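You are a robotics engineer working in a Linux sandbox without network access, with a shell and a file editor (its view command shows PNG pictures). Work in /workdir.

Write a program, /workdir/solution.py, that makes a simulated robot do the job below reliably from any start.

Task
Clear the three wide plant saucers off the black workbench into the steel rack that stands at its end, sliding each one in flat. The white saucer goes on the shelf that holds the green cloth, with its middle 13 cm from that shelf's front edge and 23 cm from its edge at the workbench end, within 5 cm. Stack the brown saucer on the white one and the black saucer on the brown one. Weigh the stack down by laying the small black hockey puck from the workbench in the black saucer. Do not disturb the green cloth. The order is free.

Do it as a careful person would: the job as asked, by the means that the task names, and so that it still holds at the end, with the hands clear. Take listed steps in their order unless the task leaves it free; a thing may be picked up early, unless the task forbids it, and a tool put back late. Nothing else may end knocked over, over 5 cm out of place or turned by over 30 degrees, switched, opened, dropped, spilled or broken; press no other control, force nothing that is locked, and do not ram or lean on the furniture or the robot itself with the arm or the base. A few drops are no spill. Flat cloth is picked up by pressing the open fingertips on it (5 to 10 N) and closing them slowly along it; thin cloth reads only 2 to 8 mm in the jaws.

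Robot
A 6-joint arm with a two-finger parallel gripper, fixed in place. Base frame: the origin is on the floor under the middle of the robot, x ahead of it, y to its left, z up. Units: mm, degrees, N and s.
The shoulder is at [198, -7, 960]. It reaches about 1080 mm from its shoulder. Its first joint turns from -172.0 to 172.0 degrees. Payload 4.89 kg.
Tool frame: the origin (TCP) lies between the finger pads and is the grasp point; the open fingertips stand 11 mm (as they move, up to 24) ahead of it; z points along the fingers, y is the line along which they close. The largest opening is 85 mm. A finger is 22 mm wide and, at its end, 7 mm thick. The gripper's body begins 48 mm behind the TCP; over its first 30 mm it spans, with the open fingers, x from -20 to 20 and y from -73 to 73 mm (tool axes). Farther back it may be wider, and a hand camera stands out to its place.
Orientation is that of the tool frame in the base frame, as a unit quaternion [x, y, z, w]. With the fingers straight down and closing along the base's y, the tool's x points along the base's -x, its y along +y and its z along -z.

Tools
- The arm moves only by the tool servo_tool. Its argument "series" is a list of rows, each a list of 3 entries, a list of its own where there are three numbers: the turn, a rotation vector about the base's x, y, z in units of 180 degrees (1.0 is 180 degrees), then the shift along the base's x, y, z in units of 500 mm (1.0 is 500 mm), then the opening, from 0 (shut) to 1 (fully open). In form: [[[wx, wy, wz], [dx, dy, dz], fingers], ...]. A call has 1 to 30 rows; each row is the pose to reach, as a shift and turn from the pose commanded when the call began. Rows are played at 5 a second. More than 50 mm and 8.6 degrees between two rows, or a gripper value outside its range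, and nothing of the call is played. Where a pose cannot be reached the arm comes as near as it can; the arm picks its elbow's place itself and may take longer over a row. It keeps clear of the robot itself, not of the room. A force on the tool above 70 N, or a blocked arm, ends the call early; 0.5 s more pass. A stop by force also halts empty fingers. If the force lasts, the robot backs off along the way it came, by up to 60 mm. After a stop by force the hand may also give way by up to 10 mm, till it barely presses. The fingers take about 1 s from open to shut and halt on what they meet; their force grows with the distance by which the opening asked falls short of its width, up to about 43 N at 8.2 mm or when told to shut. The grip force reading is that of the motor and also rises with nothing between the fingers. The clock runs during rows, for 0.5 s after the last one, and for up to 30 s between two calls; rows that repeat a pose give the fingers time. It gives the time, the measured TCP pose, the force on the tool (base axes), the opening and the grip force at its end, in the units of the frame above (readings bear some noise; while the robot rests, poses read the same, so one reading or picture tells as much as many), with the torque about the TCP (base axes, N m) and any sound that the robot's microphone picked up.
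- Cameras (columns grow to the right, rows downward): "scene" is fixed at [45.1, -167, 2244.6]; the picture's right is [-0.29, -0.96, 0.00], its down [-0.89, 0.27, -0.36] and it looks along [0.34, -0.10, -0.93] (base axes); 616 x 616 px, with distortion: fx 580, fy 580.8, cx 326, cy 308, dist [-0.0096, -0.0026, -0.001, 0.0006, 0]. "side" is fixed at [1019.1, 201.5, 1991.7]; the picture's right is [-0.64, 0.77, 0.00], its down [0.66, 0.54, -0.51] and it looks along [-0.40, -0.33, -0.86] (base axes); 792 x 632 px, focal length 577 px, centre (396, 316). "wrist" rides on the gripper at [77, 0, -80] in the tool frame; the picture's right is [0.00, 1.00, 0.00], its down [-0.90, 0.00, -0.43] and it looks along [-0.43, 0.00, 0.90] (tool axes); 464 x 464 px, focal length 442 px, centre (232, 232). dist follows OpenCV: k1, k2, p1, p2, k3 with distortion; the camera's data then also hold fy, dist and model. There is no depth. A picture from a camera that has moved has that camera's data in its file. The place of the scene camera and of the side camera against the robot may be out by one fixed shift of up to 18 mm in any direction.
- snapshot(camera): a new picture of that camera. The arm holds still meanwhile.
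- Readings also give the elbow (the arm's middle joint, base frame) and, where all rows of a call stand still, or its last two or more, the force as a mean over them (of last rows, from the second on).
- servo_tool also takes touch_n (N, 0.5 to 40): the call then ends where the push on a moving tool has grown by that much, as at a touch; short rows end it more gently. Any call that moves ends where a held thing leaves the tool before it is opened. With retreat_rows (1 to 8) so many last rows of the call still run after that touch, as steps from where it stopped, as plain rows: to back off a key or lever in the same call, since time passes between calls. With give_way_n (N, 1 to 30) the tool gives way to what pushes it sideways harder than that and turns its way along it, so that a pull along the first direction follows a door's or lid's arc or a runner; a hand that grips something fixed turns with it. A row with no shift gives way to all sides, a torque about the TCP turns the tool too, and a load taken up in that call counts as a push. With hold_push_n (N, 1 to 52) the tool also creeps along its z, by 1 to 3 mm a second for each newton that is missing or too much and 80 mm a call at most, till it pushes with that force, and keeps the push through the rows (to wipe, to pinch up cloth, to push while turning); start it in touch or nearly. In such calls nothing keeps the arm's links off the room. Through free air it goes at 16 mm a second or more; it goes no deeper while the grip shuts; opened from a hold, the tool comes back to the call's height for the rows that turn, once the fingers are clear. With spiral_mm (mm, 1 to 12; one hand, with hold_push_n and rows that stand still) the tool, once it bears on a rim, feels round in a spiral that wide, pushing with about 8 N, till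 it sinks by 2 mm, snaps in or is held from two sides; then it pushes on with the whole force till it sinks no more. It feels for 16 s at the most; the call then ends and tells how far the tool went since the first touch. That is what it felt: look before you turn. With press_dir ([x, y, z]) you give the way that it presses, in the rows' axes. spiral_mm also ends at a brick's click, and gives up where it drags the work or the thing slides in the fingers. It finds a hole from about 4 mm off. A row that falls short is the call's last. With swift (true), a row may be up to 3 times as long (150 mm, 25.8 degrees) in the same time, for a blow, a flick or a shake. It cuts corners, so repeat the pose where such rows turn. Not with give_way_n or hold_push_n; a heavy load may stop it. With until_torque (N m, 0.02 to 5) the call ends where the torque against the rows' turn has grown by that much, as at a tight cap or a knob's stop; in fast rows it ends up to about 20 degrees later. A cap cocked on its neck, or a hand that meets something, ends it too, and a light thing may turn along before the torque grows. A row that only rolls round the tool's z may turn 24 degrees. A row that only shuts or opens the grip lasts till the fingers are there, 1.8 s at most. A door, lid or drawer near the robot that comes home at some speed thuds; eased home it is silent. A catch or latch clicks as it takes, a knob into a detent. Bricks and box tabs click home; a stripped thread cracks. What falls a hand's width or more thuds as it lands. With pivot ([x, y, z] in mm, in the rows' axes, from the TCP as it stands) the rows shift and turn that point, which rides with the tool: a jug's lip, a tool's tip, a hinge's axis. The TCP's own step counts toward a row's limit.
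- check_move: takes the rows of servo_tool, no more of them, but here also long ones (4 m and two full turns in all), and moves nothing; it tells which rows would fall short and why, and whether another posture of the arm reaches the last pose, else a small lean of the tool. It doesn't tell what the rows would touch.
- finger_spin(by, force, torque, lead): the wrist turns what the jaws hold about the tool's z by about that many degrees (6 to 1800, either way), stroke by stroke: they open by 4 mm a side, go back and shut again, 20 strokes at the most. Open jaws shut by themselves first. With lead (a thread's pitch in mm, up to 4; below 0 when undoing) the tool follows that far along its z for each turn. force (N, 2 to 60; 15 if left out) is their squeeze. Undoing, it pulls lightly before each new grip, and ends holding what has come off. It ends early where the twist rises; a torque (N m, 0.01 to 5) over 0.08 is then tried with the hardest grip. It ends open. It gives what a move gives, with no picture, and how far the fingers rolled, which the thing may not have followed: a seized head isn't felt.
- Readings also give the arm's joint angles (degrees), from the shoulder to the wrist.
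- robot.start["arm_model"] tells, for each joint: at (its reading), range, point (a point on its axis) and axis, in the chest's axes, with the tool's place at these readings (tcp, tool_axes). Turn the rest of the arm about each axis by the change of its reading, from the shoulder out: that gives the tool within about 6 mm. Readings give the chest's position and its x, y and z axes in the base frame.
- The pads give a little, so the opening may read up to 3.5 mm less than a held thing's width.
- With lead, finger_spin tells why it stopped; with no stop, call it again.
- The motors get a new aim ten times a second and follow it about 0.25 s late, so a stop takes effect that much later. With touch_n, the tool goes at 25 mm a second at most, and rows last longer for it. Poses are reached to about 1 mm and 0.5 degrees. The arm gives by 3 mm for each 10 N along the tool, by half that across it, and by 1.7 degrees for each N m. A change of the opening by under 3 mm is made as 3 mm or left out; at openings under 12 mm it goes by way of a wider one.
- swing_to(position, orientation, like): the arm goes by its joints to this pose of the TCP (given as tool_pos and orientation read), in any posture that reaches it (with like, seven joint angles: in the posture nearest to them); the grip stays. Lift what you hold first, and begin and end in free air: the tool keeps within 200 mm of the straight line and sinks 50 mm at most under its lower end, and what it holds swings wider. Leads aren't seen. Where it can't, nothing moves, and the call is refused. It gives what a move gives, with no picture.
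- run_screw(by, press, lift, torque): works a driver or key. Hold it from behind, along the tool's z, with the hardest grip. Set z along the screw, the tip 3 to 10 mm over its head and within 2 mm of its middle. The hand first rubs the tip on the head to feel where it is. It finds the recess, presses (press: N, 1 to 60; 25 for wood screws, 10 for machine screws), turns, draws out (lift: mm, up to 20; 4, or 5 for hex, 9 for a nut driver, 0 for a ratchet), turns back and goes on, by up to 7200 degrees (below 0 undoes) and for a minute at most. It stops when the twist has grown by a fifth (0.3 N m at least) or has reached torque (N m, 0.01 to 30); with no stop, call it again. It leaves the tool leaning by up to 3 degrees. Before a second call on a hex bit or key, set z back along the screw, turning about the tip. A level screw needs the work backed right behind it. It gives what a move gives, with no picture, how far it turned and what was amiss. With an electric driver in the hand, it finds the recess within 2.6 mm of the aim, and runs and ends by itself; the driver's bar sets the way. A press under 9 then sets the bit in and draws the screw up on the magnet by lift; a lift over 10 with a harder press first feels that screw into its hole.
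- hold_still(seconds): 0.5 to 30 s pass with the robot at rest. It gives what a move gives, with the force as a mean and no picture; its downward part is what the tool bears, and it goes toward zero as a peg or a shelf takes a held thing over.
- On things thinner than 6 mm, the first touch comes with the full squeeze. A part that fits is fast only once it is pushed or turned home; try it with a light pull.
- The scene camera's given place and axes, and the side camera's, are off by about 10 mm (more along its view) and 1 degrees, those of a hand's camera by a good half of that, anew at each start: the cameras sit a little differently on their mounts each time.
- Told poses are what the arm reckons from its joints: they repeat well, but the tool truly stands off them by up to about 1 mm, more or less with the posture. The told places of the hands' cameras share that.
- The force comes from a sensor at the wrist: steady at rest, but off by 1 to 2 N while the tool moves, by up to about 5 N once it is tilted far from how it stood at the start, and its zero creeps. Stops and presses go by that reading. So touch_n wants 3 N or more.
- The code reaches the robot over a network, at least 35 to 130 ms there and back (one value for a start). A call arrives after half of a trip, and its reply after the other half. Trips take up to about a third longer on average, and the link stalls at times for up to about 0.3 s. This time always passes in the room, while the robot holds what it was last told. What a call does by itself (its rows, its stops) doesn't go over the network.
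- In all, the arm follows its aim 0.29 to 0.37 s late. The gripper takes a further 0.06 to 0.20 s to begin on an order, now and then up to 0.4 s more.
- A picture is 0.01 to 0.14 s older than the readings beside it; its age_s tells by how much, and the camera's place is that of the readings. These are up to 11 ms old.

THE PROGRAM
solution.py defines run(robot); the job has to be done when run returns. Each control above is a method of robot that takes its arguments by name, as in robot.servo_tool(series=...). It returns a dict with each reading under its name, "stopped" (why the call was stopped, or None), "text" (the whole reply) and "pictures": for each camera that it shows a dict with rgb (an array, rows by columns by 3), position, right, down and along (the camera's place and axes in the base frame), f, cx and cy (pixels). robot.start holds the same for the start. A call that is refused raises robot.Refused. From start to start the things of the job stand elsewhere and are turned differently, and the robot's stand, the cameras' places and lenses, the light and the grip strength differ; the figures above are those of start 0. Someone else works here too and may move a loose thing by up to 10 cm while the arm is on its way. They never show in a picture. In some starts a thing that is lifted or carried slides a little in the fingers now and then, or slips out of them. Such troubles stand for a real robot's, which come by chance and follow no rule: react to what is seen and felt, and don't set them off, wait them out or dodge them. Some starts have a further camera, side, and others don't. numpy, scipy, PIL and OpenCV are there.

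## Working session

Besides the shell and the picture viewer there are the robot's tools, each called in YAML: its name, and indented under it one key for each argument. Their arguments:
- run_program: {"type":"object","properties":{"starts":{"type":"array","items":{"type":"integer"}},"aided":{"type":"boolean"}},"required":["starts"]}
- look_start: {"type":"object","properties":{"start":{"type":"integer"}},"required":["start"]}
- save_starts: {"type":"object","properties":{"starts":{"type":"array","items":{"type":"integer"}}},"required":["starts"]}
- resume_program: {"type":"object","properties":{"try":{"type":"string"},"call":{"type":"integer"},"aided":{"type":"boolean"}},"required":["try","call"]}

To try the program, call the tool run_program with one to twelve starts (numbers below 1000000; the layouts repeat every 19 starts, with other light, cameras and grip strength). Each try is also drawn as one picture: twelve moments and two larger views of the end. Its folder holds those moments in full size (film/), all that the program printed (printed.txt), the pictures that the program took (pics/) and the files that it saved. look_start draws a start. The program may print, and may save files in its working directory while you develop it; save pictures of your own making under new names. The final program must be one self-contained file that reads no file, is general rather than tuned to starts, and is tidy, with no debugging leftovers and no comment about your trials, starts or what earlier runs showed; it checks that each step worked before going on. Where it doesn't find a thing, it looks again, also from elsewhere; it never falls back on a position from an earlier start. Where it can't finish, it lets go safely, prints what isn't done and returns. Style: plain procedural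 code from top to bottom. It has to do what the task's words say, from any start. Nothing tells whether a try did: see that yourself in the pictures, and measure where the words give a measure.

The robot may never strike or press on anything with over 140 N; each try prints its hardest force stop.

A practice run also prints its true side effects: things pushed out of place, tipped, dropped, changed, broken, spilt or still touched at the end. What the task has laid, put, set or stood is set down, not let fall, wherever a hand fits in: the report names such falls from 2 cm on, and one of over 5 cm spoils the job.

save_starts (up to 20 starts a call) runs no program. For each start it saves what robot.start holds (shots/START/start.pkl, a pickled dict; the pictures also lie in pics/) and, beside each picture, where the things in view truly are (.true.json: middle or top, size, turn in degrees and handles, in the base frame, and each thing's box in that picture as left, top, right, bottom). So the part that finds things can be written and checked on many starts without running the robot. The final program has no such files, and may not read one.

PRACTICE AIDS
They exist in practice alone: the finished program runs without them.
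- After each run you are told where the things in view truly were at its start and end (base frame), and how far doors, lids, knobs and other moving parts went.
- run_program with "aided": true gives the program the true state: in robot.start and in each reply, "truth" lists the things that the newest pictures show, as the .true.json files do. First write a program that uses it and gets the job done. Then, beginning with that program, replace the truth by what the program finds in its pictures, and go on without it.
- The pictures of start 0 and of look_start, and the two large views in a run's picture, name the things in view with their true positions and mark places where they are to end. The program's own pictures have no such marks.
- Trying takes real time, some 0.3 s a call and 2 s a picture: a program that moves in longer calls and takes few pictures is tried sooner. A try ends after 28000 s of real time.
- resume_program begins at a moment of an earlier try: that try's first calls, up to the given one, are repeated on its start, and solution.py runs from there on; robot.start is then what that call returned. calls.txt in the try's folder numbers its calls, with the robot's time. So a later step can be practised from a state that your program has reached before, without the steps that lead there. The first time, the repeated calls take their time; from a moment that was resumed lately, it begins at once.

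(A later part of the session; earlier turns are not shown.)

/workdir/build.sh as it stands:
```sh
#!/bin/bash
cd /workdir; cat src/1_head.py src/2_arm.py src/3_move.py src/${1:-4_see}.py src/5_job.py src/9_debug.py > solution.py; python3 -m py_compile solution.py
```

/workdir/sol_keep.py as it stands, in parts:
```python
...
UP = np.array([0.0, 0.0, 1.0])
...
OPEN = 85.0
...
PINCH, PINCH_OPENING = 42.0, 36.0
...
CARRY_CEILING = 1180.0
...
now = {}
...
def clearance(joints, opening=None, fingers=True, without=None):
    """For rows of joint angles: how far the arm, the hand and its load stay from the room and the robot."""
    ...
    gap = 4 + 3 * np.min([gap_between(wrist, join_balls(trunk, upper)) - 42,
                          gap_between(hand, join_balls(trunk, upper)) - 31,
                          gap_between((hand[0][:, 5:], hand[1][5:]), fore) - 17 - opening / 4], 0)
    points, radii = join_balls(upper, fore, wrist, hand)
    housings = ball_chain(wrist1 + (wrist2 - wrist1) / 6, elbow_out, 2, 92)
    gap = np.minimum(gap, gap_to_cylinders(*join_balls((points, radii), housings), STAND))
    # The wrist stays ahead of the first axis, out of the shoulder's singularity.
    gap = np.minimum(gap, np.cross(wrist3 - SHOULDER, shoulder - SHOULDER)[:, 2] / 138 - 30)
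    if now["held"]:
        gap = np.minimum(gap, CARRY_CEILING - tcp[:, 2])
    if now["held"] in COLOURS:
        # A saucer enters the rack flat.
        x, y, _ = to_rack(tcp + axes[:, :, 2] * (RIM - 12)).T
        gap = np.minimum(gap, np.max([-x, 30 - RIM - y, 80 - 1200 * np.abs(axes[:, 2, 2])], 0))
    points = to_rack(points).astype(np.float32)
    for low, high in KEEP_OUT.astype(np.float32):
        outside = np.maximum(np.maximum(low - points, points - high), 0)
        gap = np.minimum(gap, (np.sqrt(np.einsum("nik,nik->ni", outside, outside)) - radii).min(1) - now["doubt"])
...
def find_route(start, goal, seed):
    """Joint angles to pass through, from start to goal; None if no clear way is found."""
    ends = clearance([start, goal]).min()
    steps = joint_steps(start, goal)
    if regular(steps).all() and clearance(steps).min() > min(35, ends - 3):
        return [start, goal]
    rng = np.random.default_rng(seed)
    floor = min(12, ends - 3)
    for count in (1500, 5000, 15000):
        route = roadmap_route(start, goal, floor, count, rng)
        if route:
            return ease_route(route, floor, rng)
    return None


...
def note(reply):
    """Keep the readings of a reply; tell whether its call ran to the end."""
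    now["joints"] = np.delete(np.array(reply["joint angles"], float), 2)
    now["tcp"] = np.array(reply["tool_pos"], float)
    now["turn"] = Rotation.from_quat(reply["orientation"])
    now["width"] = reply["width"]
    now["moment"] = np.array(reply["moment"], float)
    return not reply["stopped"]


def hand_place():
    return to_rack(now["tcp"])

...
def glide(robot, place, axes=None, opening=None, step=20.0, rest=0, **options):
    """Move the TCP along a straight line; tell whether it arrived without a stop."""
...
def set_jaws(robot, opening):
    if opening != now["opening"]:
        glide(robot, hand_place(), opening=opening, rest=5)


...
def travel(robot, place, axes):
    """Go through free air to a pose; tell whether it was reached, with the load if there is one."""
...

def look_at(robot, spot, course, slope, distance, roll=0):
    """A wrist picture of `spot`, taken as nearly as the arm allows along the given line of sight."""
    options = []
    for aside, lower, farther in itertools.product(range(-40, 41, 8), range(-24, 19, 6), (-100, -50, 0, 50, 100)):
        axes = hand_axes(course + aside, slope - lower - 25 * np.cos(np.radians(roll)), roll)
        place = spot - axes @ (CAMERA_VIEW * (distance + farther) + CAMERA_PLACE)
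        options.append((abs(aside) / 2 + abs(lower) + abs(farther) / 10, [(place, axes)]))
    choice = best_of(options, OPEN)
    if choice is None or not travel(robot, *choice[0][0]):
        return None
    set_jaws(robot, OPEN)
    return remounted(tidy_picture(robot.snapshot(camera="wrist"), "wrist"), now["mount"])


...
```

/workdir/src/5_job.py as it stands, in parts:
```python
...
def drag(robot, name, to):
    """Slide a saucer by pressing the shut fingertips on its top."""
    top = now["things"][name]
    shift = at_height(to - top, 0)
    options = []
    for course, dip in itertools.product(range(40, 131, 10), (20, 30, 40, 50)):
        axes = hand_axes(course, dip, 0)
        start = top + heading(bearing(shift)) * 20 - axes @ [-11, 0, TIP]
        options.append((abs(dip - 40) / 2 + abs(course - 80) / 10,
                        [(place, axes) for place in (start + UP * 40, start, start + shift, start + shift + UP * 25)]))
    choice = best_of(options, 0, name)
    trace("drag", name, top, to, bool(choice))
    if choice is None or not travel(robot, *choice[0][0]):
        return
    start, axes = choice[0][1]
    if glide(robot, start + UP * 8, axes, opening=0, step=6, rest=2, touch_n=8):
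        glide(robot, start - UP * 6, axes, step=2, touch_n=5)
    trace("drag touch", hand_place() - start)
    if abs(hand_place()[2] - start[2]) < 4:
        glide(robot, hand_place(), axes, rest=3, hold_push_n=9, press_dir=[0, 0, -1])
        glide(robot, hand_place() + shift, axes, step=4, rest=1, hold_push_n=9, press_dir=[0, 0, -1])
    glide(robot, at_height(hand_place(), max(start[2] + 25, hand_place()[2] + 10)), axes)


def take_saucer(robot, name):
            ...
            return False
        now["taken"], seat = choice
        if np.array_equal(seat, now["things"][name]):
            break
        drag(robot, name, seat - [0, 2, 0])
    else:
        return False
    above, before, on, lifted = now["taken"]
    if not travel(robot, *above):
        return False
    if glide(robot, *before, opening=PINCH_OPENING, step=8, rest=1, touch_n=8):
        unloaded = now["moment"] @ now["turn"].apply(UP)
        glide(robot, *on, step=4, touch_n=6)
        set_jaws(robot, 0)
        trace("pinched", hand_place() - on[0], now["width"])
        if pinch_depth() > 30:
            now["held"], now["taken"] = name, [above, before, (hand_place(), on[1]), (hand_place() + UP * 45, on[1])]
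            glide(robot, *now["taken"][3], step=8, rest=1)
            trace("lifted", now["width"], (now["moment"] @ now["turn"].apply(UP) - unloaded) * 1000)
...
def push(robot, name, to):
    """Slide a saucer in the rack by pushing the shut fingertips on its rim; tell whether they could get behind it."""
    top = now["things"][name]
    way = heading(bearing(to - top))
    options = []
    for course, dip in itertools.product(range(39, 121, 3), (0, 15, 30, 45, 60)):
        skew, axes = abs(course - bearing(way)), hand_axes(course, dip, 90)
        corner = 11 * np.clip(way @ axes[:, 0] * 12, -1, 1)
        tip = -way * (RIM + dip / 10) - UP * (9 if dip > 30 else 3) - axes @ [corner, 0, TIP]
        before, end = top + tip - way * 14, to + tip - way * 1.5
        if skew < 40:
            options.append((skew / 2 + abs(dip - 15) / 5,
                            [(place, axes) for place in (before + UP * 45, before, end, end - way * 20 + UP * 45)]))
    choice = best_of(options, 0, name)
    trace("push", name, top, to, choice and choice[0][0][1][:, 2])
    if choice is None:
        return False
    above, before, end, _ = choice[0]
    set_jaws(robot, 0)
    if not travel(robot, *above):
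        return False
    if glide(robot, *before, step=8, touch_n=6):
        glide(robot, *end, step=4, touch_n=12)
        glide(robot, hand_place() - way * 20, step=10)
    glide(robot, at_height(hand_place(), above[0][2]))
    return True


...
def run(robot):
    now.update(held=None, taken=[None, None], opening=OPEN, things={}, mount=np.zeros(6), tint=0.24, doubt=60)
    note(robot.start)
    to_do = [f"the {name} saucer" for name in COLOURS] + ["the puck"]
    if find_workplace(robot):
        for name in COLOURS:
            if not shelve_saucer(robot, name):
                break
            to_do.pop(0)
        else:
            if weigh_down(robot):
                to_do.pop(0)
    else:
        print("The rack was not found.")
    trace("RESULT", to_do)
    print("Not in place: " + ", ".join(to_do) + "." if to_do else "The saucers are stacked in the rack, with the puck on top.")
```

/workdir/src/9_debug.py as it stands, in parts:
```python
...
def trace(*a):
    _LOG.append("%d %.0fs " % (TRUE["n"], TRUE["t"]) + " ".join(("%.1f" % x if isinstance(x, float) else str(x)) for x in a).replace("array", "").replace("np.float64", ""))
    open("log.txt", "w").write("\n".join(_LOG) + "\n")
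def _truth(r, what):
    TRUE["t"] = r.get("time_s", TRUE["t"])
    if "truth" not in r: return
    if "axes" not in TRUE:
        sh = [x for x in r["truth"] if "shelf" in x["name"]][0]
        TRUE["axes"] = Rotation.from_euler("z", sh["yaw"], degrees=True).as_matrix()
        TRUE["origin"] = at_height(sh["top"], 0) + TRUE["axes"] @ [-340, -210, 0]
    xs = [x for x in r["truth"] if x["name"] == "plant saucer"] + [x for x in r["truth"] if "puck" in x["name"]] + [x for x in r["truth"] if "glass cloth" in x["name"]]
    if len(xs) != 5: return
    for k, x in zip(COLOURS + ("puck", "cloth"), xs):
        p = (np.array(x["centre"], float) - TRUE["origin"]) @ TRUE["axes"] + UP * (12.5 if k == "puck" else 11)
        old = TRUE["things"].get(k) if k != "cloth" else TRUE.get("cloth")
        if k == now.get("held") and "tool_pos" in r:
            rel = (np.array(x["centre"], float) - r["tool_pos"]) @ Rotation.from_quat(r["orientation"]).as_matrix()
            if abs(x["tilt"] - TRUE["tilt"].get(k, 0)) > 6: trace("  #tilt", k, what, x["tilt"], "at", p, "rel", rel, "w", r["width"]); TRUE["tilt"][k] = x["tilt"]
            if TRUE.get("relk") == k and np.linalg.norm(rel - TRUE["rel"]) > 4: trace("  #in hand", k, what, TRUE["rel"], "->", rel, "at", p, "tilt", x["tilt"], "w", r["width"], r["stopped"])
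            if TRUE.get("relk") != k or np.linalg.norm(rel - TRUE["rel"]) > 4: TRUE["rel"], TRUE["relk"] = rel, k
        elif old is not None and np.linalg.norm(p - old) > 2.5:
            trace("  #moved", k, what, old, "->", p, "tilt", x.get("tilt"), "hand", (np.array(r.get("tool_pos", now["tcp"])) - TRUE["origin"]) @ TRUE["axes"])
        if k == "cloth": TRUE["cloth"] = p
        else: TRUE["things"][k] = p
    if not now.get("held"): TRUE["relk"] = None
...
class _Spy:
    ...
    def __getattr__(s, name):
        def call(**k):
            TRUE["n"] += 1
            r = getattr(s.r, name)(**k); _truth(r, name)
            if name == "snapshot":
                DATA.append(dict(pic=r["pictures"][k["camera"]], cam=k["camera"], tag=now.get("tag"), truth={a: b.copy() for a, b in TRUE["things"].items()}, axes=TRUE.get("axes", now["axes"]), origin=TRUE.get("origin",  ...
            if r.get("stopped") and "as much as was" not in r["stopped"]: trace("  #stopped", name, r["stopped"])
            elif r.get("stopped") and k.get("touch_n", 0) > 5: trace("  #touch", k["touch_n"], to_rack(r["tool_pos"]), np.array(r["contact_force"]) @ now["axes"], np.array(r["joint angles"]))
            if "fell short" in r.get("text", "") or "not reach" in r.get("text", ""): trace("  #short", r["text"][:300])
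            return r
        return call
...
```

```bash
cd /workdir && python3 - <<'EOF'
def sub(f,a,b,n=1):
    p=f'/workdir/src/{f}.py'; s=open(p).read(); assert s.count(a)>=1,(f,a); open(p,'w').write(s.replace(a,b) if n==0 else s.replace(a,b,n))
sub('2_arm','''    if now["held"]:
        gap = np.minimum(gap, CARRY_CEILING''','''    for posture in now["dead_ends"]:
        gap = np.minimum(gap, 8 + 3 * np.abs(np.atleast_2d(joints) - posture).max(1))
    if now["held"]:
        gap = np.minimum(gap, CARRY_CEILING''')
sub('2_arm','clearance(steps).min() > min(35, ends - 3)','clearance(steps).min() > np.clip(ends - 3, 5, 35)')
sub('3_move','''    now["moment"] = np.array(reply["moment"], float)
''','''    now["moment"] = np.array(reply["moment"], float)
    if "out of reach" in reply["text"]:
        now["dead_ends"].append(now["joints"])
        trace("  #short", now["joints"], now["width"], reply["text"].split("out of reach")[1][:150].split("\\n")[0])
''')
sub('3_move','''def look_at(''','''def go_to_start(robot, choice, opening):
    """Set the jaws and travel to the first pose of a chosen piece of work; tell whether it was reached."""
    if choice is None:
        return False
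    set_jaws(robot, opening)
    return travel(robot, *choice[0][0])


def look_at(''')
sub('5_job','''    if choice is None or not travel(robot, *choice[0][0]):
        return
    start, axes = choice[0][1]
    if glide(robot, start + UP * 8, axes, opening=0, step=6, rest=2, touch_n=8):''','''    if not go_to_start(robot, choice, 0):
        return
    start, axes = choice[0][1]
    if glide(robot, start + UP * 8, axes, step=6, touch_n=8):''')
sub('5_job','''    if not travel(robot, *above):
        return False
    if glide(robot, *before, opening=PINCH_OPENING, step=8, rest=1, touch_n=8):''','''    if not go_to_start(robot, choice, PINCH_OPENING):
        return False
    if glide(robot, *before, step=8, rest=1, touch_n=8):''')
sub('5_job','''    if choice is None:
        return False
    above, before, end, _ = choice[0]
    set_jaws(robot, 0)
    if not travel(robot, *above):
        return False
''','''    if not go_to_start(robot, choice, 0):
        return False
    above, before, end, _ = choice[0]
''')
sub('5_job','''    if choice is None or not travel(robot, *choice[0][0]):
        return False
    back, on, lifted''','''    if not go_to_start(robot, choice, OPEN):
        return False
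    back, on, lifted''')
sub('5_job','things={}, mount','things={}, dead_ends=[], mount')
sub('9_debug','''            if "fell short" in r.get("text", "") or "not reach" in r.get("text", ""): trace("  #short", r["text"][:300])\n''','')
sub('9_debug','elif old is not None and np.linalg.norm(p - old) > 2.5:','elif old is not None and np.linalg.norm(p - old) > 4.5:')
EOF
./build.sh; cat > sm.py <<'EOF'
# summary of the last N runs: only the unusual lines
import sys,glob,re,numpy as np
for d in sorted(glob.glob('/workdir/runs/*/'))[-int(sys.argv[1]):]:
    try: L=open(d+'log.txt').read().splitlines()
    except Exception: print(d,'no log'); continue
    n=lambda k: sum(1 for l in L if re.match(r'\d+ \d+s '+k,l))
    fe=[l for l in L if ' workplace ' in l]
    print('==',d.split('/')[2+1],'L%d'%(int(d.split('start')[1][:-1])%19),'drag',n('drag [wb]'),'pinched',n('pinched'),'low',n('lowered'),'push',n('push'),'grip',n('puck gr'),'frame',fe[0].split('} ')[1] if fe else None,'|',L[-2].split(' ',1)[1],L[-1].split('END')[-1].replace("'",'').replace(', ',','))
    prev=''
    for l in L:
        t=l.split(' ',2)[2].strip(); show=False
        if re.match(r'#(short|stopped|touch|tilt|in hand|moved cloth)|refused|off route|no route',t): show=True
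        if t.startswith('#moved') and not re.match(r'(drag touch|push|puck\?)',prev): show=True
        if t.startswith('#moved') and prev.startswith('push') :
            a=[np.array(x.split(),float) for x in re.findall(r'\[([^\]]*)\]',t)]
            if np.linalg.norm(a[0]-a[1])>65 or (t.split()[1]!=prev.split()[1] and np.linalg.norm(a[0]-a[1])>8): show=True
        if t.startswith('lifted') and abs(float(t.split()[-1]))>30: show=True
        if t.startswith('lowered'):
            a=np.array(re.findall(r'\[([^\]]*)\]',t)[0].split(),float); show=abs(a[2])>2.5
        if 'err [' in t:
            a=np.array(t.split('err [')[1][:-1].split(),float); show=np.abs(a).max()>8
        if not t.startswith('#'): prev=t
        if show: print('    ',re.sub(r'\s+',' ',l).replace('servo_tool ','')[:170])
EOF
```

```text
(no output)
```

run_program:
  starts: [40,42,43,44,45,46,47,48,49,50,51,52]
  aided: true

```text
start 40: the program ran to its end; ended at 406 s after 158 calls; force stops 0; side effects: none; picture: runs/020_start40/film.png
truly, at the start (base frame, mm): plant saucer middle [417.0, -431.0, 891.0], turned 45.0 degrees; car care rack third shelf top [226.0, -948.0, 980.0], turned -135.0 degrees; plant saucer middle [619.0, -230.0, 891.0], turned 45.0 degrees; plant saucer middle [806.0, -14.0, 891.0], turned 45.0 degrees; hockey puck middle [700.0, -495.0, 893.0], turned -5.0 degrees; glass cloth middle [120.0, -1036.0, 983.0], its own corners [[117.0, -1171.0, 983.0], [252.0, -1044.0, 984.0], [125.0, -908.0, 983.0], [-10.0, -1034.0, 983.0]], 100% lying open; glove dryer switch middle [469.0, -575.0, 916.0], turned to -0.0 degrees (shut 0.0, open 50.0); cable ends drawer middle [766.0, -607.0, 1240.0], slid to 0.0 (shut 0.0, open 105.0); reflectors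 drawer middle [710.0, -662.0, 1240.0], slid to 0.0 (shut 0.0, open 105.0); spoke nuts drawer middle [766.0, -607.0, 1294.0], slid to 0.0 (shut 0.0, open 105.0); tube patches drawer middle [822.0, -551.0, 1240.0], slid to 0.0 (shut 0.0, open 105.0); chain links drawer middle [710.0, -662.0, 1294.0], slid to 0.0 (shut 0.0, open 105.0); staples drawer middle [822.0, -551.0, 1294.0], slid to 0.0 (shut 0.0, open 105.0); glove dryer middle [585.0, -613.0, 917.0], turned -135.0 degrees; coin cells drawer middle [766.0, -607.0, 1348.0], slid to 0.0 (shut 0.0, open 105.0); toggles drawer middle [710.0, -662.0, 1348.0], slid to 0.0 (shut 0.0, open 105.0)
truly, at the end (base frame, mm): plant saucer middle [250.0, -816.0, 991.0], turned 35.0 degrees; car care rack third shelf top [226.0, -948.0, 980.0], turned -135.0 degrees; plant saucer middle [249.0, -814.0, 1013.0], turned 10.0 degrees; plant saucer middle [247.0, -811.0, 1035.0], turned 5.0 degrees; hockey puck middle [247.0, -813.0, 1059.0], turned 1.0 degrees; glass cloth middle [120.0, -1036.0, 983.0], its own corners [[117.0, -1171.0, 983.0], [252.0, -1044.0, 984.0], [125.0, -908.0, 983.0], [-10.0, -1034.0, 983.0]], 100% lying open; car towel middle [319.0, -840.0, 1371.0], its own corners [[367.0, -1027.0, 1363.0], [373.0, -1024.0, 1369.0], [380.0, -1018.0, 1376.0], [358.0, -1015.0, 1380.0]], 26% lying open; car sponge middle [106.0, -940.0, 1376.0]
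truly, parts that move: glove dryer switch turns from 0 (shut) to 50 (open) degrees: -0 at the start, -0 to -0 on the way, -0 at the end; cable ends drawer slides from 0 (shut) to 105 (open) mm: 0 at the start, 0 to 0 on the way, 0 at the end; reflectors drawer slides from 0 (shut) to 105 (open) mm: 0 at the start, 0 to 0 on the way, 0 at the end; spoke nuts drawer slides from 0 (shut) to 105 (open) mm: 0 at the start, 0 to 0 on the way, 0 at the end; tube patches drawer slides from 0 (shut) to 105 (open) mm: 0 at the start, 0 to 0 on the way, 0 at the end; chain links drawer slides from 0 (shut) to 105 (open) mm: 0 at the start, 0 to 0 on the way, 0 at the end; staples drawer slides from 0 (shut) to 105 (open) mm: 0 at the start, 0 to 0 on the way, 0 at the end; coin cells drawer slides from 0 (shut) to 105 (open) mm: 0 at the start, 0 to 0 on the way, 0 at the end
The saucers are stacked in the rack, with the puck on top.

start 42: the program ran to its end; ended at 396 s after 151 calls; force stops 0; side effects: none; picture: runs/020_start42/film.png
truly, at the start (base frame, mm): plant saucer middle [600.0, -10.0, 891.0], turned 90.0 degrees; car care rack third shelf top [830.0, -510.0, 980.0], turned -90.0 degrees; plant saucer middle [600.0, 275.0, 891.0], turned 90.0 degrees; plant saucer middle [580.0, 560.0, 891.0], turned 90.0 degrees; hockey puck middle [903.0, 145.0, 893.0], turned -31.0 degrees; glass cloth middle [818.0, -647.0, 983.0], its own corners [[911.0, -745.0, 983.0], [916.0, -560.0, 984.0], [730.0, -553.0, 983.0], [725.0, -738.0, 983.0]], 100% lying open; car towel middle [819.0, -368.0, 1371.0], its own corners [[986.0, -466.0, 1363.0], [988.0, -460.0, 1369.0], [989.0, -451.0, 1376.0], [971.0, -464.0, 1380.0]], 26% lying open
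truly, at the end (base frame, mm): plant saucer middle [752.0, -400.0, 991.0], turned 104.0 degrees; car care rack third shelf top [830.0, -510.0, 980.0], turned -90.0 degrees; plant saucer middle [750.0, -401.0, 1013.0], turned 75.0 degrees; plant saucer middle [749.0, -400.0, 1035.0], turned 75.0 degrees; hockey puck middle [751.0, -400.0, 1059.0], turned -20.0 degrees; glass cloth middle [818.0, -647.0, 983.0], its own corners [[911.0, -745.0, 983.0], [916.0, -560.0, 984.0], [730.0, -553.0, 983.0], [725.0, -738.0, 983.0]], 100% lying open; car towel middle [819.0, -368.0, 1371.0], its own corners [[986.0, -466.0, 1363.0], [988.0, -460.0, 1369.0], [989.0, -451.0, 1376.0], [971.0, -464.0, 1380.0]], 26% lying open
truly, parts that move: glove dryer switch turns from 0 (shut) to 50 (open) degrees: -0 at the start, -0 to -0 on the way, -0 at the end; inflator switch turns from 0 (shut) to 50 (open) degrees: -0 at the start, -0 to -0 on the way, -0 at the end; battery charger switch turns from 0 (shut) to 50 (open) degrees: -0 at the start, -0 to -0 on the way, -0 at the end; reflectors drawer slides from 0 (shut) to 105 (open) mm: 0 at the start, 0 to 0 on the way, 0 at the end; cable ends drawer slides from 0 (shut) to 105 (open) mm: 0 at the start, 0 to 0 on the way, 0 at the end; chain links drawer slides from 0 (shut) to 105 (open) mm: 0 at the start, 0 to 0 on the way, 0 at the end; spoke nuts drawer slides from 0 (shut) to 105 (open) mm: 0 at the start, 0 to 0 on the way, 0 at the end; toggles drawer slides from 0 (shut) to 105 (open) mm: 0 at the start, 0 to 0 on the way, 0 at the end
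The saucers are stacked in the rack, with the puck on top.

start 43: the program ran to its end; ended at 385 s after 145 calls; force stops 0; side effects: none; picture: runs/020_start43/film.png
truly, at the start (base frame, mm): plant saucer middle [431.0, 417.0, 891.0], turned 135.0 degrees; car care rack third shelf top [948.0, 226.0, 980.0], turned -45.0 degrees; plant saucer middle [230.0, 619.0, 891.0], turned 135.0 degrees; plant saucer middle [14.0, 806.0, 891.0], turned 135.0 degrees; hockey puck middle [501.0, 808.0, 893.0], turned -16.0 degrees; glass cloth middle [1036.0, 120.0, 983.0], its own corners [[1171.0, 117.0, 983.0], [1044.0, 252.0, 984.0], [908.0, 125.0, 983.0], [1034.0, -10.0, 983.0]], 100% lying open; glove dryer switch middle [575.0, 469.0, 916.0], turned to -0.0 degrees (shut 0.0, open 50.0)
truly, at the end (base frame, mm): plant saucer middle [815.0, 250.0, 991.0], turned 145.0 degrees; car care rack third shelf top [948.0, 226.0, 980.0], turned -45.0 degrees; plant saucer middle [815.0, 250.0, 1013.0], turned 120.0 degrees; plant saucer middle [813.0, 249.0, 1035.0], turned 120.0 degrees; hockey puck middle [815.0, 249.0, 1059.0], turned -28.0 degrees; glass cloth middle [1036.0, 120.0, 983.0], its own corners [[1171.0, 117.0, 983.0], [1044.0, 252.0, 984.0], [908.0, 125.0, 983.0], [1034.0, -10.0, 983.0]], 100% lying open; car towel middle [840.0, 319.0, 1371.0], its own corners [[1027.0, 367.0, 1363.0], [1024.0, 373.0, 1369.0], [1018.0, 380.0, 1376.0], [1015.0, 358.0, 1380.0]], 26% lying open; car sponge middle [940.0, 106.0, 1376.0]
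truly, parts that move: glove dryer switch turns from 0 (shut) to 50 (open) degrees: -0 at the start, -0 to -0 on the way, -0 at the end; inflator switch turns from 0 (shut) to 50 (open) degrees: -0 at the start, -0 to -0 on the way, -0 at the end; battery charger switch turns from 0 (shut) to 50 (open) degrees: -0 at the start, -0 to -0 on the way, -0 at the end; reflectors drawer slides from 0 (shut) to 105 (open) mm: 0 at the start, 0 to 0 on the way, 0 at the end; cable ends drawer slides from 0 (shut) to 105 (open) mm: 0 at the start, 0 to 0 on the way, 0 at the end; chain links drawer slides from 0 (shut) to 105 (open) mm: 0 at the start, 0 to 0 on the way, 0 at the end; spoke nuts drawer slides from 0 (shut) to 105 (open) mm: 0 at the start, 0 to 0 on the way, 0 at the end; toggles drawer slides from 0 (shut) to 105 (open) mm: 0 at the start, 0 to 0 on the way, 0 at the end
The saucers are stacked in the rack, with the puck on top.

start 44: the program ran to its end; ended at 412 s after 158 calls; force stops 0; side effects: none; picture: runs/020_start44/film.png
truly, at the start (base frame, mm): plant saucer middle [417.0, -361.0, 891.0], turned 45.0 degrees; car care rack third shelf top [226.0, -877.0, 980.0], turned -135.0 degrees; plant saucer middle [619.0, -159.0, 891.0], turned 45.0 degrees; plant saucer middle [806.0, 56.0, 891.0], turned 45.0 degrees; hockey puck middle [756.0, -477.0, 893.0], turned 129.0 degrees; glass cloth middle [120.0, -965.0, 983.0], its own corners [[116.0, -1100.0, 983.0], [251.0, -973.0, 984.0], [125.0, -837.0, 983.0], [-10.0, -964.0, 983.0]], 100% lying open
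truly, at the end (base frame, mm): plant saucer middle [244.0, -746.0, 991.0], turned 29.0 degrees; car care rack third shelf top [226.0, -877.0, 980.0], turned -135.0 degrees; plant saucer middle [245.0, -746.0, 1013.0], turned 5.0 degrees; plant saucer middle [246.0, -746.0, 1035.0], turned -3.0 degrees; hockey puck middle [246.0, -747.0, 1059.0], turned 134.0 degrees; glass cloth middle [120.0, -965.0, 983.0], its own corners [[116.0, -1100.0, 983.0], [251.0, -973.0, 984.0], [125.0, -837.0, 983.0], [-10.0, -964.0, 983.0]], 100% lying open; car towel middle [318.0, -769.0, 1371.0], its own corners [[367.0, -956.0, 1363.0], [373.0, -953.0, 1369.0], [379.0, -947.0, 1376.0], [358.0, -945.0, 1380.0]], 26% lying open; car sponge middle [106.0, -870.0, 1376.0]; glove dryer switch middle [469.0, -505.0, 916.0], turned to -0.0 degrees (shut 0.0, open 50.0); car sponge middle [177.0, -940.0, 1376.0]
truly, parts that move: glove dryer switch turns from 0 (shut) to 50 (open) degrees: -0 at the start, -0 to -0 on the way, -0 at the end; inflator switch turns from 0 (shut) to 50 (open) degrees: -0 at the start, -0 to -0 on the way, -0 at the end; battery charger switch turns from 0 (shut) to 50 (open) degrees: -0 at the start, -0 to -0 on the way, -0 at the end; reflectors drawer slides from 0 (shut) to 105 (open) mm: 0 at the start, 0 to 0 on the way, 0 at the end; cable ends drawer slides from 0 (shut) to 105 (open) mm: 0 at the start, 0 to 0 on the way, 0 at the end; chain links drawer slides from 0 (shut) to 105 (open) mm: 0 at the start, 0 to 0 on the way, 0 at the end; spoke nuts drawer slides from 0 (shut) to 105 (open) mm: 0 at the start, 0 to 0 on the way, 0 at the end; toggles drawer slides from 0 (shut) to 105 (open) mm: 0 at the start, 0 to 0 on the way, 0 at the end
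The saucers are stacked in the rack, with the puck on top.

start 45: the program ran to its end; ended at 425 s after 168 calls; force stops 0; side effects: none; picture: runs/020_start45/film.png
truly, at the start (base frame, mm): plant saucer middle [346.0, -431.0, 891.0], turned 45.0 degrees; car care rack third shelf top [155.0, -948.0, 980.0], turned -135.0 degrees; plant saucer middle [548.0, -230.0, 891.0], turned 45.0 degrees; plant saucer middle [735.0, -14.0, 891.0], turned 45.0 degrees; hockey puck middle [662.0, -494.0, 893.0], turned -92.0 degrees; glass cloth middle [49.0, -1036.0, 983.0], its own corners [[46.0, -1171.0, 983.0], [181.0, -1044.0, 984.0], [54.0, -908.0, 983.0], [-81.0, -1034.0, 983.0]], 100% lying open; glove dryer switch middle [399.0, -576.0, 916.0], turned to -0.0 degrees (shut 0.0, open 50.0); car towel middle [248.0, -840.0, 1371.0], its own corners [[297.0, -1027.0, 1363.0], [302.0, -1024.0, 1369.0], [309.0, -1018.0, 1376.0], [287.0, -1015.0, 1380.0]], 26% lying open
truly, at the end (base frame, mm): plant saucer middle [177.0, -809.0, 991.0], turned 41.0 degrees; car care rack third shelf top [155.0, -948.0, 980.0], turned -135.0 degrees; plant saucer middle [173.0, -805.0, 1013.0], turned 3.0 degrees; plant saucer middle [168.0, -803.0, 1035.0], turned -8.0 degrees; hockey puck middle [168.0, -804.0, 1059.0], turned -114.0 degrees; glass cloth middle [49.0, -1036.0, 983.0], its own corners [[46.0, -1171.0, 983.0], [181.0, -1044.0, 984.0], [54.0, -908.0, 983.0], [-81.0, -1034.0, 983.0]], 100% lying open; glove dryer switch middle [399.0, -576.0, 916.0], turned to -0.0 degrees (shut 0.0, open 50.0); reflectors drawer middle [639.0, -663.0, 1240.0], slid to 0.0 (shut 0.0, open 105.0); chain links drawer middle [639.0, -663.0, 1294.0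], slid to 0.0 (shut 0.0, open 105.0); toggles drawer middle [639.0, -663.0, 1348.0], slid to 0.0 (shut 0.0, open 105.0); glove dryer middle [514.0, -613.0, 917.0], turned -135.0 degrees; cable ends drawer middle [695.0, -607.0, 1240.0], slid to 0.0 (shut 0.0, open 105.0); spoke nuts drawer middle [695.0, -607.0, 1294.0], slid to 0.0 (shut 0.0, open 105.0); car towel middle [248.0, -840.0, 1371.0], its own corners [[297.0, -1027.0, 1363.0], [302.0, -1024.0, 1369.0], [309.0, -1018.0, 1376.0], [287.0, -1015.0, 1380.0]], 26% lying open; valve caps drawer middle [639.0, -663.0, 1402.0], slid to 0.0 (shut 0.0, open 105.0); coin cells drawer middle [695.0, -607.0, 1348.0], slid to 0.0 (shut 0.0, open 105.0)
truly, parts that move: glove dryer switch turns from 0 (shut) to 50 (open) degrees: -0 at the start, -0 to -0 on the way, -0 at the end; test clips drawer slides from 0 (shut) to 105 (open) mm: 0 at the start, 0 to 0 on the way, 0 at the end; rack bolts drawer slides from 0 (shut) to 105 (open) mm: 0 at the start, 0 to 0 on the way, 0 at the end; staples drawer slides from 0 (shut) to 105 (open) mm: 0 at the start, 0 to 0 on the way, 0 at the end; tube patches drawer slides from 0 (shut) to 105 (open) mm: 0 at the start, 0 to 0 on the way, 0 at the end; diodes drawer slides from 0 (shut) to 105 (open) mm: 0 at the start, 0 to 0 on the way, 0 at the end; cable clips drawer slides from 0 (shut) to 105 (open) mm: 0 at the start, 0 to 0 on the way, 0 at the end; trailer pins drawer slides from 0 (shut) to 105 (open) mm: 0 at the start, 0 to 0 on the way, 0 at the end
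Not in place: the puck.

start 46: the program ran to its end; ended at 412 s after 159 calls; force stops 0; side effects: none; picture: runs/020_start46/film.png
truly, at the start (base frame, mm): plant saucer middle [382.0, -467.0, 891.0], turned 45.0 degrees; car care rack third shelf top [191.0, -983.0, 980.0], turned -135.0 degrees; plant saucer middle [583.0, -265.0, 891.0], turned 45.0 degrees; plant saucer middle [771.0, -49.0, 891.0], turned 45.0 degrees; hockey puck middle [654.0, -549.0, 893.0], turned 123.0 degrees; glass cloth middle [85.0, -1071.0, 983.0], its own corners [[81.0, -1206.0, 983.0], [216.0, -1079.0, 984.0], [90.0, -943.0, 983.0], [-46.0, -1070.0, 983.0]], 100% lying open; glove dryer switch middle [434.0, -611.0, 916.0], turned to -0.0 degrees (shut 0.0, open 50.0); car towel middle [283.0, -875.0, 1371.0], its own corners [[332.0, -1062.0, 1363.0], [338.0, -1059.0, 1369.0], [344.0, -1053.0, 1376.0], [323.0, -1051.0, 1380.0]], 26% lying open; glove dryer middle [549.0, -648.0, 917.0], turned -135.0 degrees
truly, at the end (base frame, mm): plant saucer middle [212.0, -853.0, 991.0], turned 42.0 degrees; car care rack third shelf top [191.0, -983.0, 980.0], turned -135.0 degrees; plant saucer middle [211.0, -852.0, 1013.0], turned 8.0 degrees; plant saucer middle [209.0, -847.0, 1035.0], turned 5.0 degrees; hockey puck middle [209.0, -849.0, 1059.0], turned 133.0 degrees; glass cloth middle [85.0, -1071.0, 983.0], its own corners [[81.0, -1206.0, 983.0], [216.0, -1079.0, 984.0], [90.0, -943.0, 983.0], [-46.0, -1070.0, 983.0]], 100% lying open; car towel middle [283.0, -875.0, 1371.0], its own corners [[332.0, -1062.0, 1363.0], [338.0, -1059.0, 1369.0], [344.0, -1053.0, 1376.0], [323.0, -1051.0, 1380.0]], 26% lying open; glove dryer switch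 middle [434.0, -611.0, 916.0], turned to -0.0 degrees (shut 0.0, open 50.0)
truly, parts that move: glove dryer switch turns from 0 (shut) to 50 (open) degrees: -0 at the start, -0 to -0 on the way, -0 at the end; cable clips drawer slides from 0 (shut) to 105 (open) mm: 0 at the start, 0 to 0 on the way, 0 at the end; diodes drawer slides from 0 (shut) to 105 (open) mm: 0 at the start, 0 to 0 on the way, 0 at the end; ground screws drawer slides from 0 (shut) to 105 (open) mm: 0 at the start, 0 to 0 on the way, 0 at the end; staples drawer slides from 0 (shut) to 105 (open) mm: 0 at the start, 0 to 0 on the way, 0 at the end; spark plugs drawer slides from 0 (shut) to 105 (open) mm: 0 at the start, 0 to 0 on the way, 0 at the end; test clips drawer slides from 0 (shut) to 105 (open) mm: 0 at the start, 0 to 0 on the way, 0 at the end; grey wire nuts drawer slides from 0 (shut) to 105 (open) mm: 0 at the start, 0 to 0 on the way, 0 at the end
The saucers are stacked in the rack, with the puck on top.

start 47: the program ran to its end; ended at 410 s after 157 calls; force stops 0; side effects: none; picture: runs/020_start47/film.png
truly, at the start (base frame, mm): plant saucer middle [417.0, -361.0, 891.0], turned 45.0 degrees; car care rack third shelf top [226.0, -877.0, 980.0], turned -135.0 degrees; plant saucer middle [619.0, -159.0, 891.0], turned 45.0 degrees; plant saucer middle [806.0, 56.0, 891.0], turned 45.0 degrees; hockey puck middle [783.0, -446.0, 893.0], turned 65.0 degrees; glass cloth middle [120.0, -965.0, 983.0], its own corners [[116.0, -1100.0, 983.0], [251.0, -973.0, 984.0], [125.0, -837.0, 983.0], [-10.0, -964.0, 983.0]], 100% lying open; car towel middle [318.0, -769.0, 1371.0], its own corners [[367.0, -956.0, 1363.0], [373.0, -953.0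, 1369.0], [379.0, -947.0, 1376.0], [358.0, -945.0, 1380.0]], 26% lying open; glove dryer switch middle [469.0, -505.0, 916.0], turned to -0.0 degrees (shut 0.0, open 50.0)
truly, at the end (base frame, mm): plant saucer middle [245.0, -743.0, 991.0], turned 29.0 degrees; car care rack third shelf top [226.0, -877.0, 980.0], turned -135.0 degrees; plant saucer middle [245.0, -742.0, 1013.0], turned 8.0 degrees; plant saucer middle [245.0, -738.0, 1035.0], turned -1.0 degrees; hockey puck middle [246.0, -740.0, 1059.0], turned 46.0 degrees; glass cloth middle [120.0, -965.0, 983.0], its own corners [[116.0, -1100.0, 983.0], [251.0, -973.0, 984.0], [125.0, -837.0, 983.0], [-10.0, -964.0, 983.0]], 100% lying open; car towel middle [318.0, -769.0, 1371.0], its own corners [[367.0, -956.0, 1363.0], [373.0, -953.0, 1369.0], [379.0, -947.0, 1376.0], [358.0, -945.0, 1380.0]], 26% lying open; glove dryer switch middle [469.0, -505.0, 916.0], turned to -0.0 degrees (shut 0.0, open 50.0)
truly, parts that move: glove dryer switch turns from 0 (shut) to 50 (open) degrees: -0 at the start, -0 to -0 on the way, -0 at the end; inflator switch turns from 0 (shut) to 50 (open) degrees: -0 at the start, -0 to -0 on the way, -0 at the end; battery charger switch turns from 0 (shut) to 50 (open) degrees: -0 at the start, -0 to -0 on the way, -0 at the end; reflectors drawer slides from 0 (shut) to 105 (open) mm: 0 at the start, 0 to 0 on the way, 0 at the end; cable ends drawer slides from 0 (shut) to 105 (open) mm: 0 at the start, 0 to 0 on the way, 0 at the end; chain links drawer slides from 0 (shut) to 105 (open) mm: 0 at the start, 0 to 0 on the way, 0 at the end; spoke nuts drawer slides from 0 (shut) to 105 (open) mm: 0 at the start, 0 to 0 on the way, 0 at the end; toggles drawer slides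 from 0 (shut) to 105 (open) mm: 0 at the start, 0 to 0 on the way, 0 at the end
The saucers are stacked in the rack, with the puck on top.

start 48: the program ran to its end; ended at 462 s after 176 calls; force stops 0; side effects: none; picture: runs/020_start48/film.png
truly, at the start (base frame, mm): plant saucer middle [600.0, -10.0, 891.0], turned 90.0 degrees; car care rack third shelf top [830.0, -510.0, 980.0], turned -90.0 degrees; plant saucer middle [600.0, 275.0, 891.0], turned 90.0 degrees; plant saucer middle [580.0, 560.0, 891.0], turned 90.0 degrees; hockey puck middle [808.0, 223.0, 893.0], turned 114.0 degrees; glass cloth middle [817.0, -648.0, 983.0], its own corners [[910.0, -745.0, 983.0], [916.0, -560.0, 984.0], [730.0, -553.0, 983.0], [724.0, -739.0, 983.0]], 100% lying open
truly, at the end (base frame, mm): plant saucer middle [753.0, -398.0, 991.0], turned 104.0 degrees; car care rack third shelf top [830.0, -510.0, 980.0], turned -90.0 degrees; plant saucer middle [751.0, -401.0, 1013.0], turned 72.0 degrees; plant saucer middle [753.0, -400.0, 1035.0], turned 75.0 degrees; hockey puck middle [755.0, -401.0, 1059.0], turned 106.0 degrees; glass cloth middle [817.0, -648.0, 983.0], its own corners [[910.0, -745.0, 983.0], [916.0, -560.0, 984.0], [730.0, -553.0, 983.0], [724.0, -739.0, 983.0]], 100% lying open; car towel middle [819.0, -368.0, 1371.0], its own corners [[986.0, -466.0, 1363.0], [988.0, -460.0, 1369.0], [988.0, -451.0, 1376.0], [971.0, -465.0, 1380.0]], 26% lying open; car sponge middle [840.0, -590.0, 1376.0]
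truly, parts that move: glove dryer switch turns from 0 (shut) to 50 (open) degrees: -0 at the start, -0 to -0 on the way, -0 at the end; inflator switch turns from 0 (shut) to 50 (open) degrees: -0 at the start, -0 to -0 on the way, -0 at the end; battery charger switch turns from 0 (shut) to 50 (open) degrees: -0 at the start, -0 to -0 on the way, -0 at the end; reflectors drawer slides from 0 (shut) to 105 (open) mm: 0 at the start, 0 to 0 on the way, 0 at the end; cable ends drawer slides from 0 (shut) to 105 (open) mm: 0 at the start, 0 to 0 on the way, 0 at the end; chain links drawer slides from 0 (shut) to 105 (open) mm: 0 at the start, 0 to 0 on the way, 0 at the end; spoke nuts drawer slides from 0 (shut) to 105 (open) mm: 0 at the start, 0 to 0 on the way, 0 at the end; toggles drawer slides from 0 (shut) to 105 (open) mm: 0 at the start, 0 to 0 on the way, 0 at the end
The saucers are stacked in the rack, with the puck on top.

start 49: the program ran to its end; ended at 611 s after 230 calls; force stops 0; side effects: none; picture: runs/020_start49/film.png
truly, at the start (base frame, mm): plant saucer middle [417.0, -219.0, 891.0], turned 45.0 degrees; car care rack third shelf top [226.0, -735.0, 980.0], turned -135.0 degrees; plant saucer middle [619.0, -18.0, 891.0], turned 45.0 degrees; plant saucer middle [806.0, 198.0, 891.0], turned 45.0 degrees; hockey puck middle [770.0, -322.0, 893.0], turned 151.0 degrees; glass cloth middle [120.0, -824.0, 983.0], its own corners [[117.0, -959.0, 983.0], [252.0, -832.0, 984.0], [125.0, -695.0, 983.0], [-10.0, -822.0, 983.0]], 100% lying open; glove dryer switch middle [469.0, -363.0, 916.0], turned to -0.0 degrees (shut 0.0, open 50.0); car towel middle [319.0, -628.0, 1371.0], its own corners [[367.0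, -815.0, 1363.0], [373.0, -812.0, 1369.0], [380.0, -806.0, 1376.0], [358.0, -803.0, 1380.0]], 26% lying open
truly, at the end (base frame, mm): plant saucer middle [248.0, -597.0, 991.0], turned 12.0 degrees; car care rack third shelf top [226.0, -735.0, 980.0], turned -135.0 degrees; plant saucer middle [240.0, -598.0, 1013.0], turned -12.0 degrees; plant saucer middle [239.0, -594.0, 1035.0], turned -22.0 degrees; hockey puck middle [243.0, -591.0, 1059.0], turned 138.0 degrees; glass cloth middle [120.0, -824.0, 983.0], its own corners [[117.0, -959.0, 983.0], [252.0, -832.0, 984.0], [125.0, -695.0, 983.0], [-10.0, -822.0, 983.0]], 100% lying open; car towel middle [319.0, -628.0, 1371.0], its own corners [[367.0, -815.0, 1363.0], [373.0, -812.0, 1369.0], [380.0, -806.0, 1376.0], [358.0, -803.0, 1380.0]], 26% lying open; glove dryer switch middle [469.0, -363.0, 916.0], turned to -0.0 degrees (shut 0.0, open 50.0)
truly, parts that move: glove dryer switch turns from 0 (shut) to 50 (open) degrees: -0 at the start, -0 to -0 on the way, -0 at the end; inflator switch turns from 0 (shut) to 50 (open) degrees: -0 at the start, -0 to -0 on the way, -0 at the end; battery charger switch turns from 0 (shut) to 50 (open) degrees: -0 at the start, -0 to -0 on the way, -0 at the end; reflectors drawer slides from 0 (shut) to 105 (open) mm: 0 at the start, 0 to 0 on the way, 0 at the end; cable ends drawer slides from 0 (shut) to 105 (open) mm: 0 at the start, 0 to 0 on the way, 0 at the end; chain links drawer slides from 0 (shut) to 105 (open) mm: 0 at the start, 0 to 0 on the way, 0 at the end; spoke nuts drawer slides from 0 (shut) to 105 (open) mm: 0 at the start, 0 to 0 on the way, 0 at the end; toggles drawer slides from 0 (shut) to 105 (open) mm: 0 at the start, 0 to 0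 on the way, 0 at the end
The saucers are stacked in the rack, with the puck on top.

start 50: the program ran to its end; ended at 412 s after 154 calls; force stops 0; side effects: none; picture: runs/020_start50/film.png
truly, at the start (base frame, mm): plant saucer middle [346.0, -431.0, 891.0], turned 45.0 degrees; car care rack third shelf top [155.0, -948.0, 980.0], turned -135.0 degrees; plant saucer middle [548.0, -230.0, 891.0], turned 45.0 degrees; plant saucer middle [735.0, -14.0, 891.0], turned 45.0 degrees; hockey puck middle [716.0, -438.0, 893.0], turned 28.0 degrees; glass cloth middle [49.0, -1036.0, 983.0], its own corners [[46.0, -1171.0, 983.0], [181.0, -1044.0, 984.0], [54.0, -908.0, 983.0], [-81.0, -1034.0, 983.0]], 100% lying open; glove dryer switch middle [399.0, -576.0, 916.0], turned to -0.0 degrees (shut 0.0, open 50.0)
truly, at the end (base frame, mm): plant saucer middle [176.0, -807.0, 991.0], turned 41.0 degrees; car care rack third shelf top [155.0, -948.0, 980.0], turned -135.0 degrees; plant saucer middle [173.0, -804.0, 1013.0], turned 4.0 degrees; plant saucer middle [168.0, -803.0, 1035.0], turned -8.0 degrees; hockey puck middle [169.0, -803.0, 1059.0], turned 1.0 degrees; glass cloth middle [49.0, -1036.0, 983.0], its own corners [[46.0, -1171.0, 983.0], [181.0, -1044.0, 984.0], [54.0, -908.0, 983.0], [-81.0, -1034.0, 983.0]], 100% lying open; car towel middle [248.0, -840.0, 1371.0], its own corners [[297.0, -1027.0, 1363.0], [302.0, -1024.0, 1369.0], [309.0, -1018.0, 1376.0], [287.0, -1015.0, 1380.0]], 26% lying open; glove dryer switch middle [399.0, -576.0, 916.0], turned to -0.0 degrees (shut 0.0, open 50.0)
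truly, parts that move: glove dryer switch turns from 0 (shut) to 50 (open) degrees: -0 at the start, -0 to -0 on the way, -0 at the end; tube patches drawer slides from 0 (shut) to 105 (open) mm: 0 at the start, 0 to 0 on the way, 0 at the end; rack bolts drawer slides from 0 (shut) to 105 (open) mm: 0 at the start, 0 to 0 on the way, 0 at the end; test clips drawer slides from 0 (shut) to 105 (open) mm: 0 at the start, 0 to 0 on the way, 0 at the end; staples drawer slides from 0 (shut) to 105 (open) mm: 0 at the start, 0 to 0 on the way, 0 at the end; axle nuts drawer slides from 0 (shut) to 105 (open) mm: 0 at the start, 0 to 0 on the way, 0 at the end; cable ends drawer slides from 0 (shut) to 105 (open) mm: 0 at the start, 0 to 0 on the way, 0 at the end; trailer pins drawer slides from 0 (shut) to 105 (open) mm: 0 at the start, 0 to 0 on the way, 0 at the end
The saucers are stacked in the rack, with the puck on top.

start 51: the program ran to its end; ended at 505 s after 193 calls; force stops 0; side effects: none; picture: runs/020_start51/film.png
truly, at the start (base frame, mm): plant saucer middle [600.0, -10.0, 891.0], turned 90.0 degrees; car care rack third shelf top [830.0, -510.0, 980.0], turned -90.0 degrees; plant saucer middle [600.0, 275.0, 891.0], turned 90.0 degrees; plant saucer middle [580.0, 560.0, 891.0], turned 90.0 degrees; hockey puck middle [910.0, 157.0, 893.0], turned -153.0 degrees; glass cloth middle [817.0, -648.0, 983.0], its own corners [[910.0, -745.0, 983.0], [916.0, -560.0, 984.0], [730.0, -553.0, 983.0], [724.0, -739.0, 983.0]], 100% lying open
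truly, at the end (base frame, mm): plant saucer middle [756.0, -399.0, 991.0], turned 103.0 degrees; car care rack third shelf top [830.0, -510.0, 980.0], turned -90.0 degrees; plant saucer middle [798.0, -411.0, 1013.0], turned 75.0 degrees; plant saucer middle [761.0, -401.0, 1035.0], turned 74.0 degrees; hockey puck middle [769.0, -402.0, 1059.0], turned -126.0 degrees; glass cloth middle [817.0, -648.0, 983.0], its own corners [[910.0, -745.0, 983.0], [916.0, -560.0, 984.0], [730.0, -553.0, 983.0], [724.0, -739.0, 983.0]], 100% lying open; car towel middle [819.0, -368.0, 1371.0], its own corners [[986.0, -466.0, 1363.0], [988.0, -460.0, 1369.0], [988.0, -451.0, 1376.0], [971.0, -465.0, 1380.0]], 26% lying open
truly, parts that move: glove dryer switch turns from 0 (shut) to 50 (open) degrees: -0 at the start, -0 to -0 on the way, -0 at the end; inflator switch turns from 0 (shut) to 50 (open) degrees: -0 at the start, -0 to -0 on the way, -0 at the end; battery charger switch turns from 0 (shut) to 50 (open) degrees: -0 at the start, -0 to -0 on the way, -0 at the end; reflectors drawer slides from 0 (shut) to 105 (open) mm: 0 at the start, 0 to 0 on the way, 0 at the end; cable ends drawer slides from 0 (shut) to 105 (open) mm: 0 at the start, 0 to 0 on the way, 0 at the end; chain links drawer slides from 0 (shut) to 105 (open) mm: 0 at the start, 0 to 0 on the way, 0 at the end; spoke nuts drawer slides from 0 (shut) to 105 (open) mm: 0 at the start, 0 to 0 on the way, 0 at the end; toggles drawer slides from 0 (shut) to 105 (open) mm: 0 at the start, 0 to 0 on the way, 0 at the end
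The saucers are stacked in the rack, with the puck on top.

start 52: the program ran to its end; ended at 399 s after 156 calls; force stops 0; side effects: none; picture: runs/020_start52/film.png
truly, at the start (base frame, mm): plant saucer middle [417.0, -431.0, 891.0], turned 45.0 degrees; car care rack third shelf top [226.0, -948.0, 980.0], turned -135.0 degrees; plant saucer middle [619.0, -230.0, 891.0], turned 45.0 degrees; plant saucer middle [806.0, -14.0, 891.0], turned 45.0 degrees; hockey puck middle [657.0, -483.0, 893.0], turned -120.0 degrees; glass cloth middle [120.0, -1036.0, 983.0], its own corners [[116.0, -1171.0, 983.0], [251.0, -1044.0, 984.0], [125.0, -908.0, 983.0], [-10.0, -1034.0, 983.0]], 100% lying open
truly, at the end (base frame, mm): plant saucer middle [247.0, -815.0, 991.0], turned 37.0 degrees; car care rack third shelf top [226.0, -948.0, 980.0], turned -135.0 degrees; plant saucer middle [245.0, -812.0, 1013.0], turned 5.0 degrees; plant saucer middle [245.0, -808.0, 1035.0], turned 3.0 degrees; hockey puck middle [248.0, -809.0, 1059.0], turned -110.0 degrees; glass cloth middle [120.0, -1036.0, 983.0], its own corners [[116.0, -1171.0, 983.0], [251.0, -1044.0, 984.0], [125.0, -908.0, 983.0], [-10.0, -1034.0, 983.0]], 100% lying open; car towel middle [318.0, -840.0, 1371.0], its own corners [[367.0, -1027.0, 1363.0], [373.0, -1024.0, 1369.0], [379.0, -1018.0, 1376.0], [358.0, -1015.0, 1380.0]], 26% lying open; glove dryer switch middle [469.0, -576.0, 916.0], turned to -0.0 degrees (shut 0.0, open 50.0)
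truly, parts that move: glove dryer switch turns from 0 (shut) to 50 (open) degrees: -0 at the start, -0 to -0 on the way, -0 at the end; inflator switch turns from 0 (shut) to 50 (open) degrees: -0 at the start, -0 to -0 on the way, -0 at the end; battery charger switch turns from 0 (shut) to 50 (open) degrees: -0 at the start, -0 to -0 on the way, -0 at the end; reflectors drawer slides from 0 (shut) to 105 (open) mm: 0 at the start, 0 to 0 on the way, 0 at the end; cable ends drawer slides from 0 (shut) to 105 (open) mm: 0 at the start, 0 to 0 on the way, 0 at the end; chain links drawer slides from 0 (shut) to 105 (open) mm: 0 at the start, 0 to 0 on the way, 0 at the end; spoke nuts drawer slides from 0 (shut) to 105 (open) mm: 0 at the start, 0 to 0 on the way, 0 at the end; toggles drawer slides from 0 (shut) to 105 (open) mm: 0 at the start, 0 to 0 on the way, 0 at the end
The saucers are stacked in the rack, with the puck on top.
```

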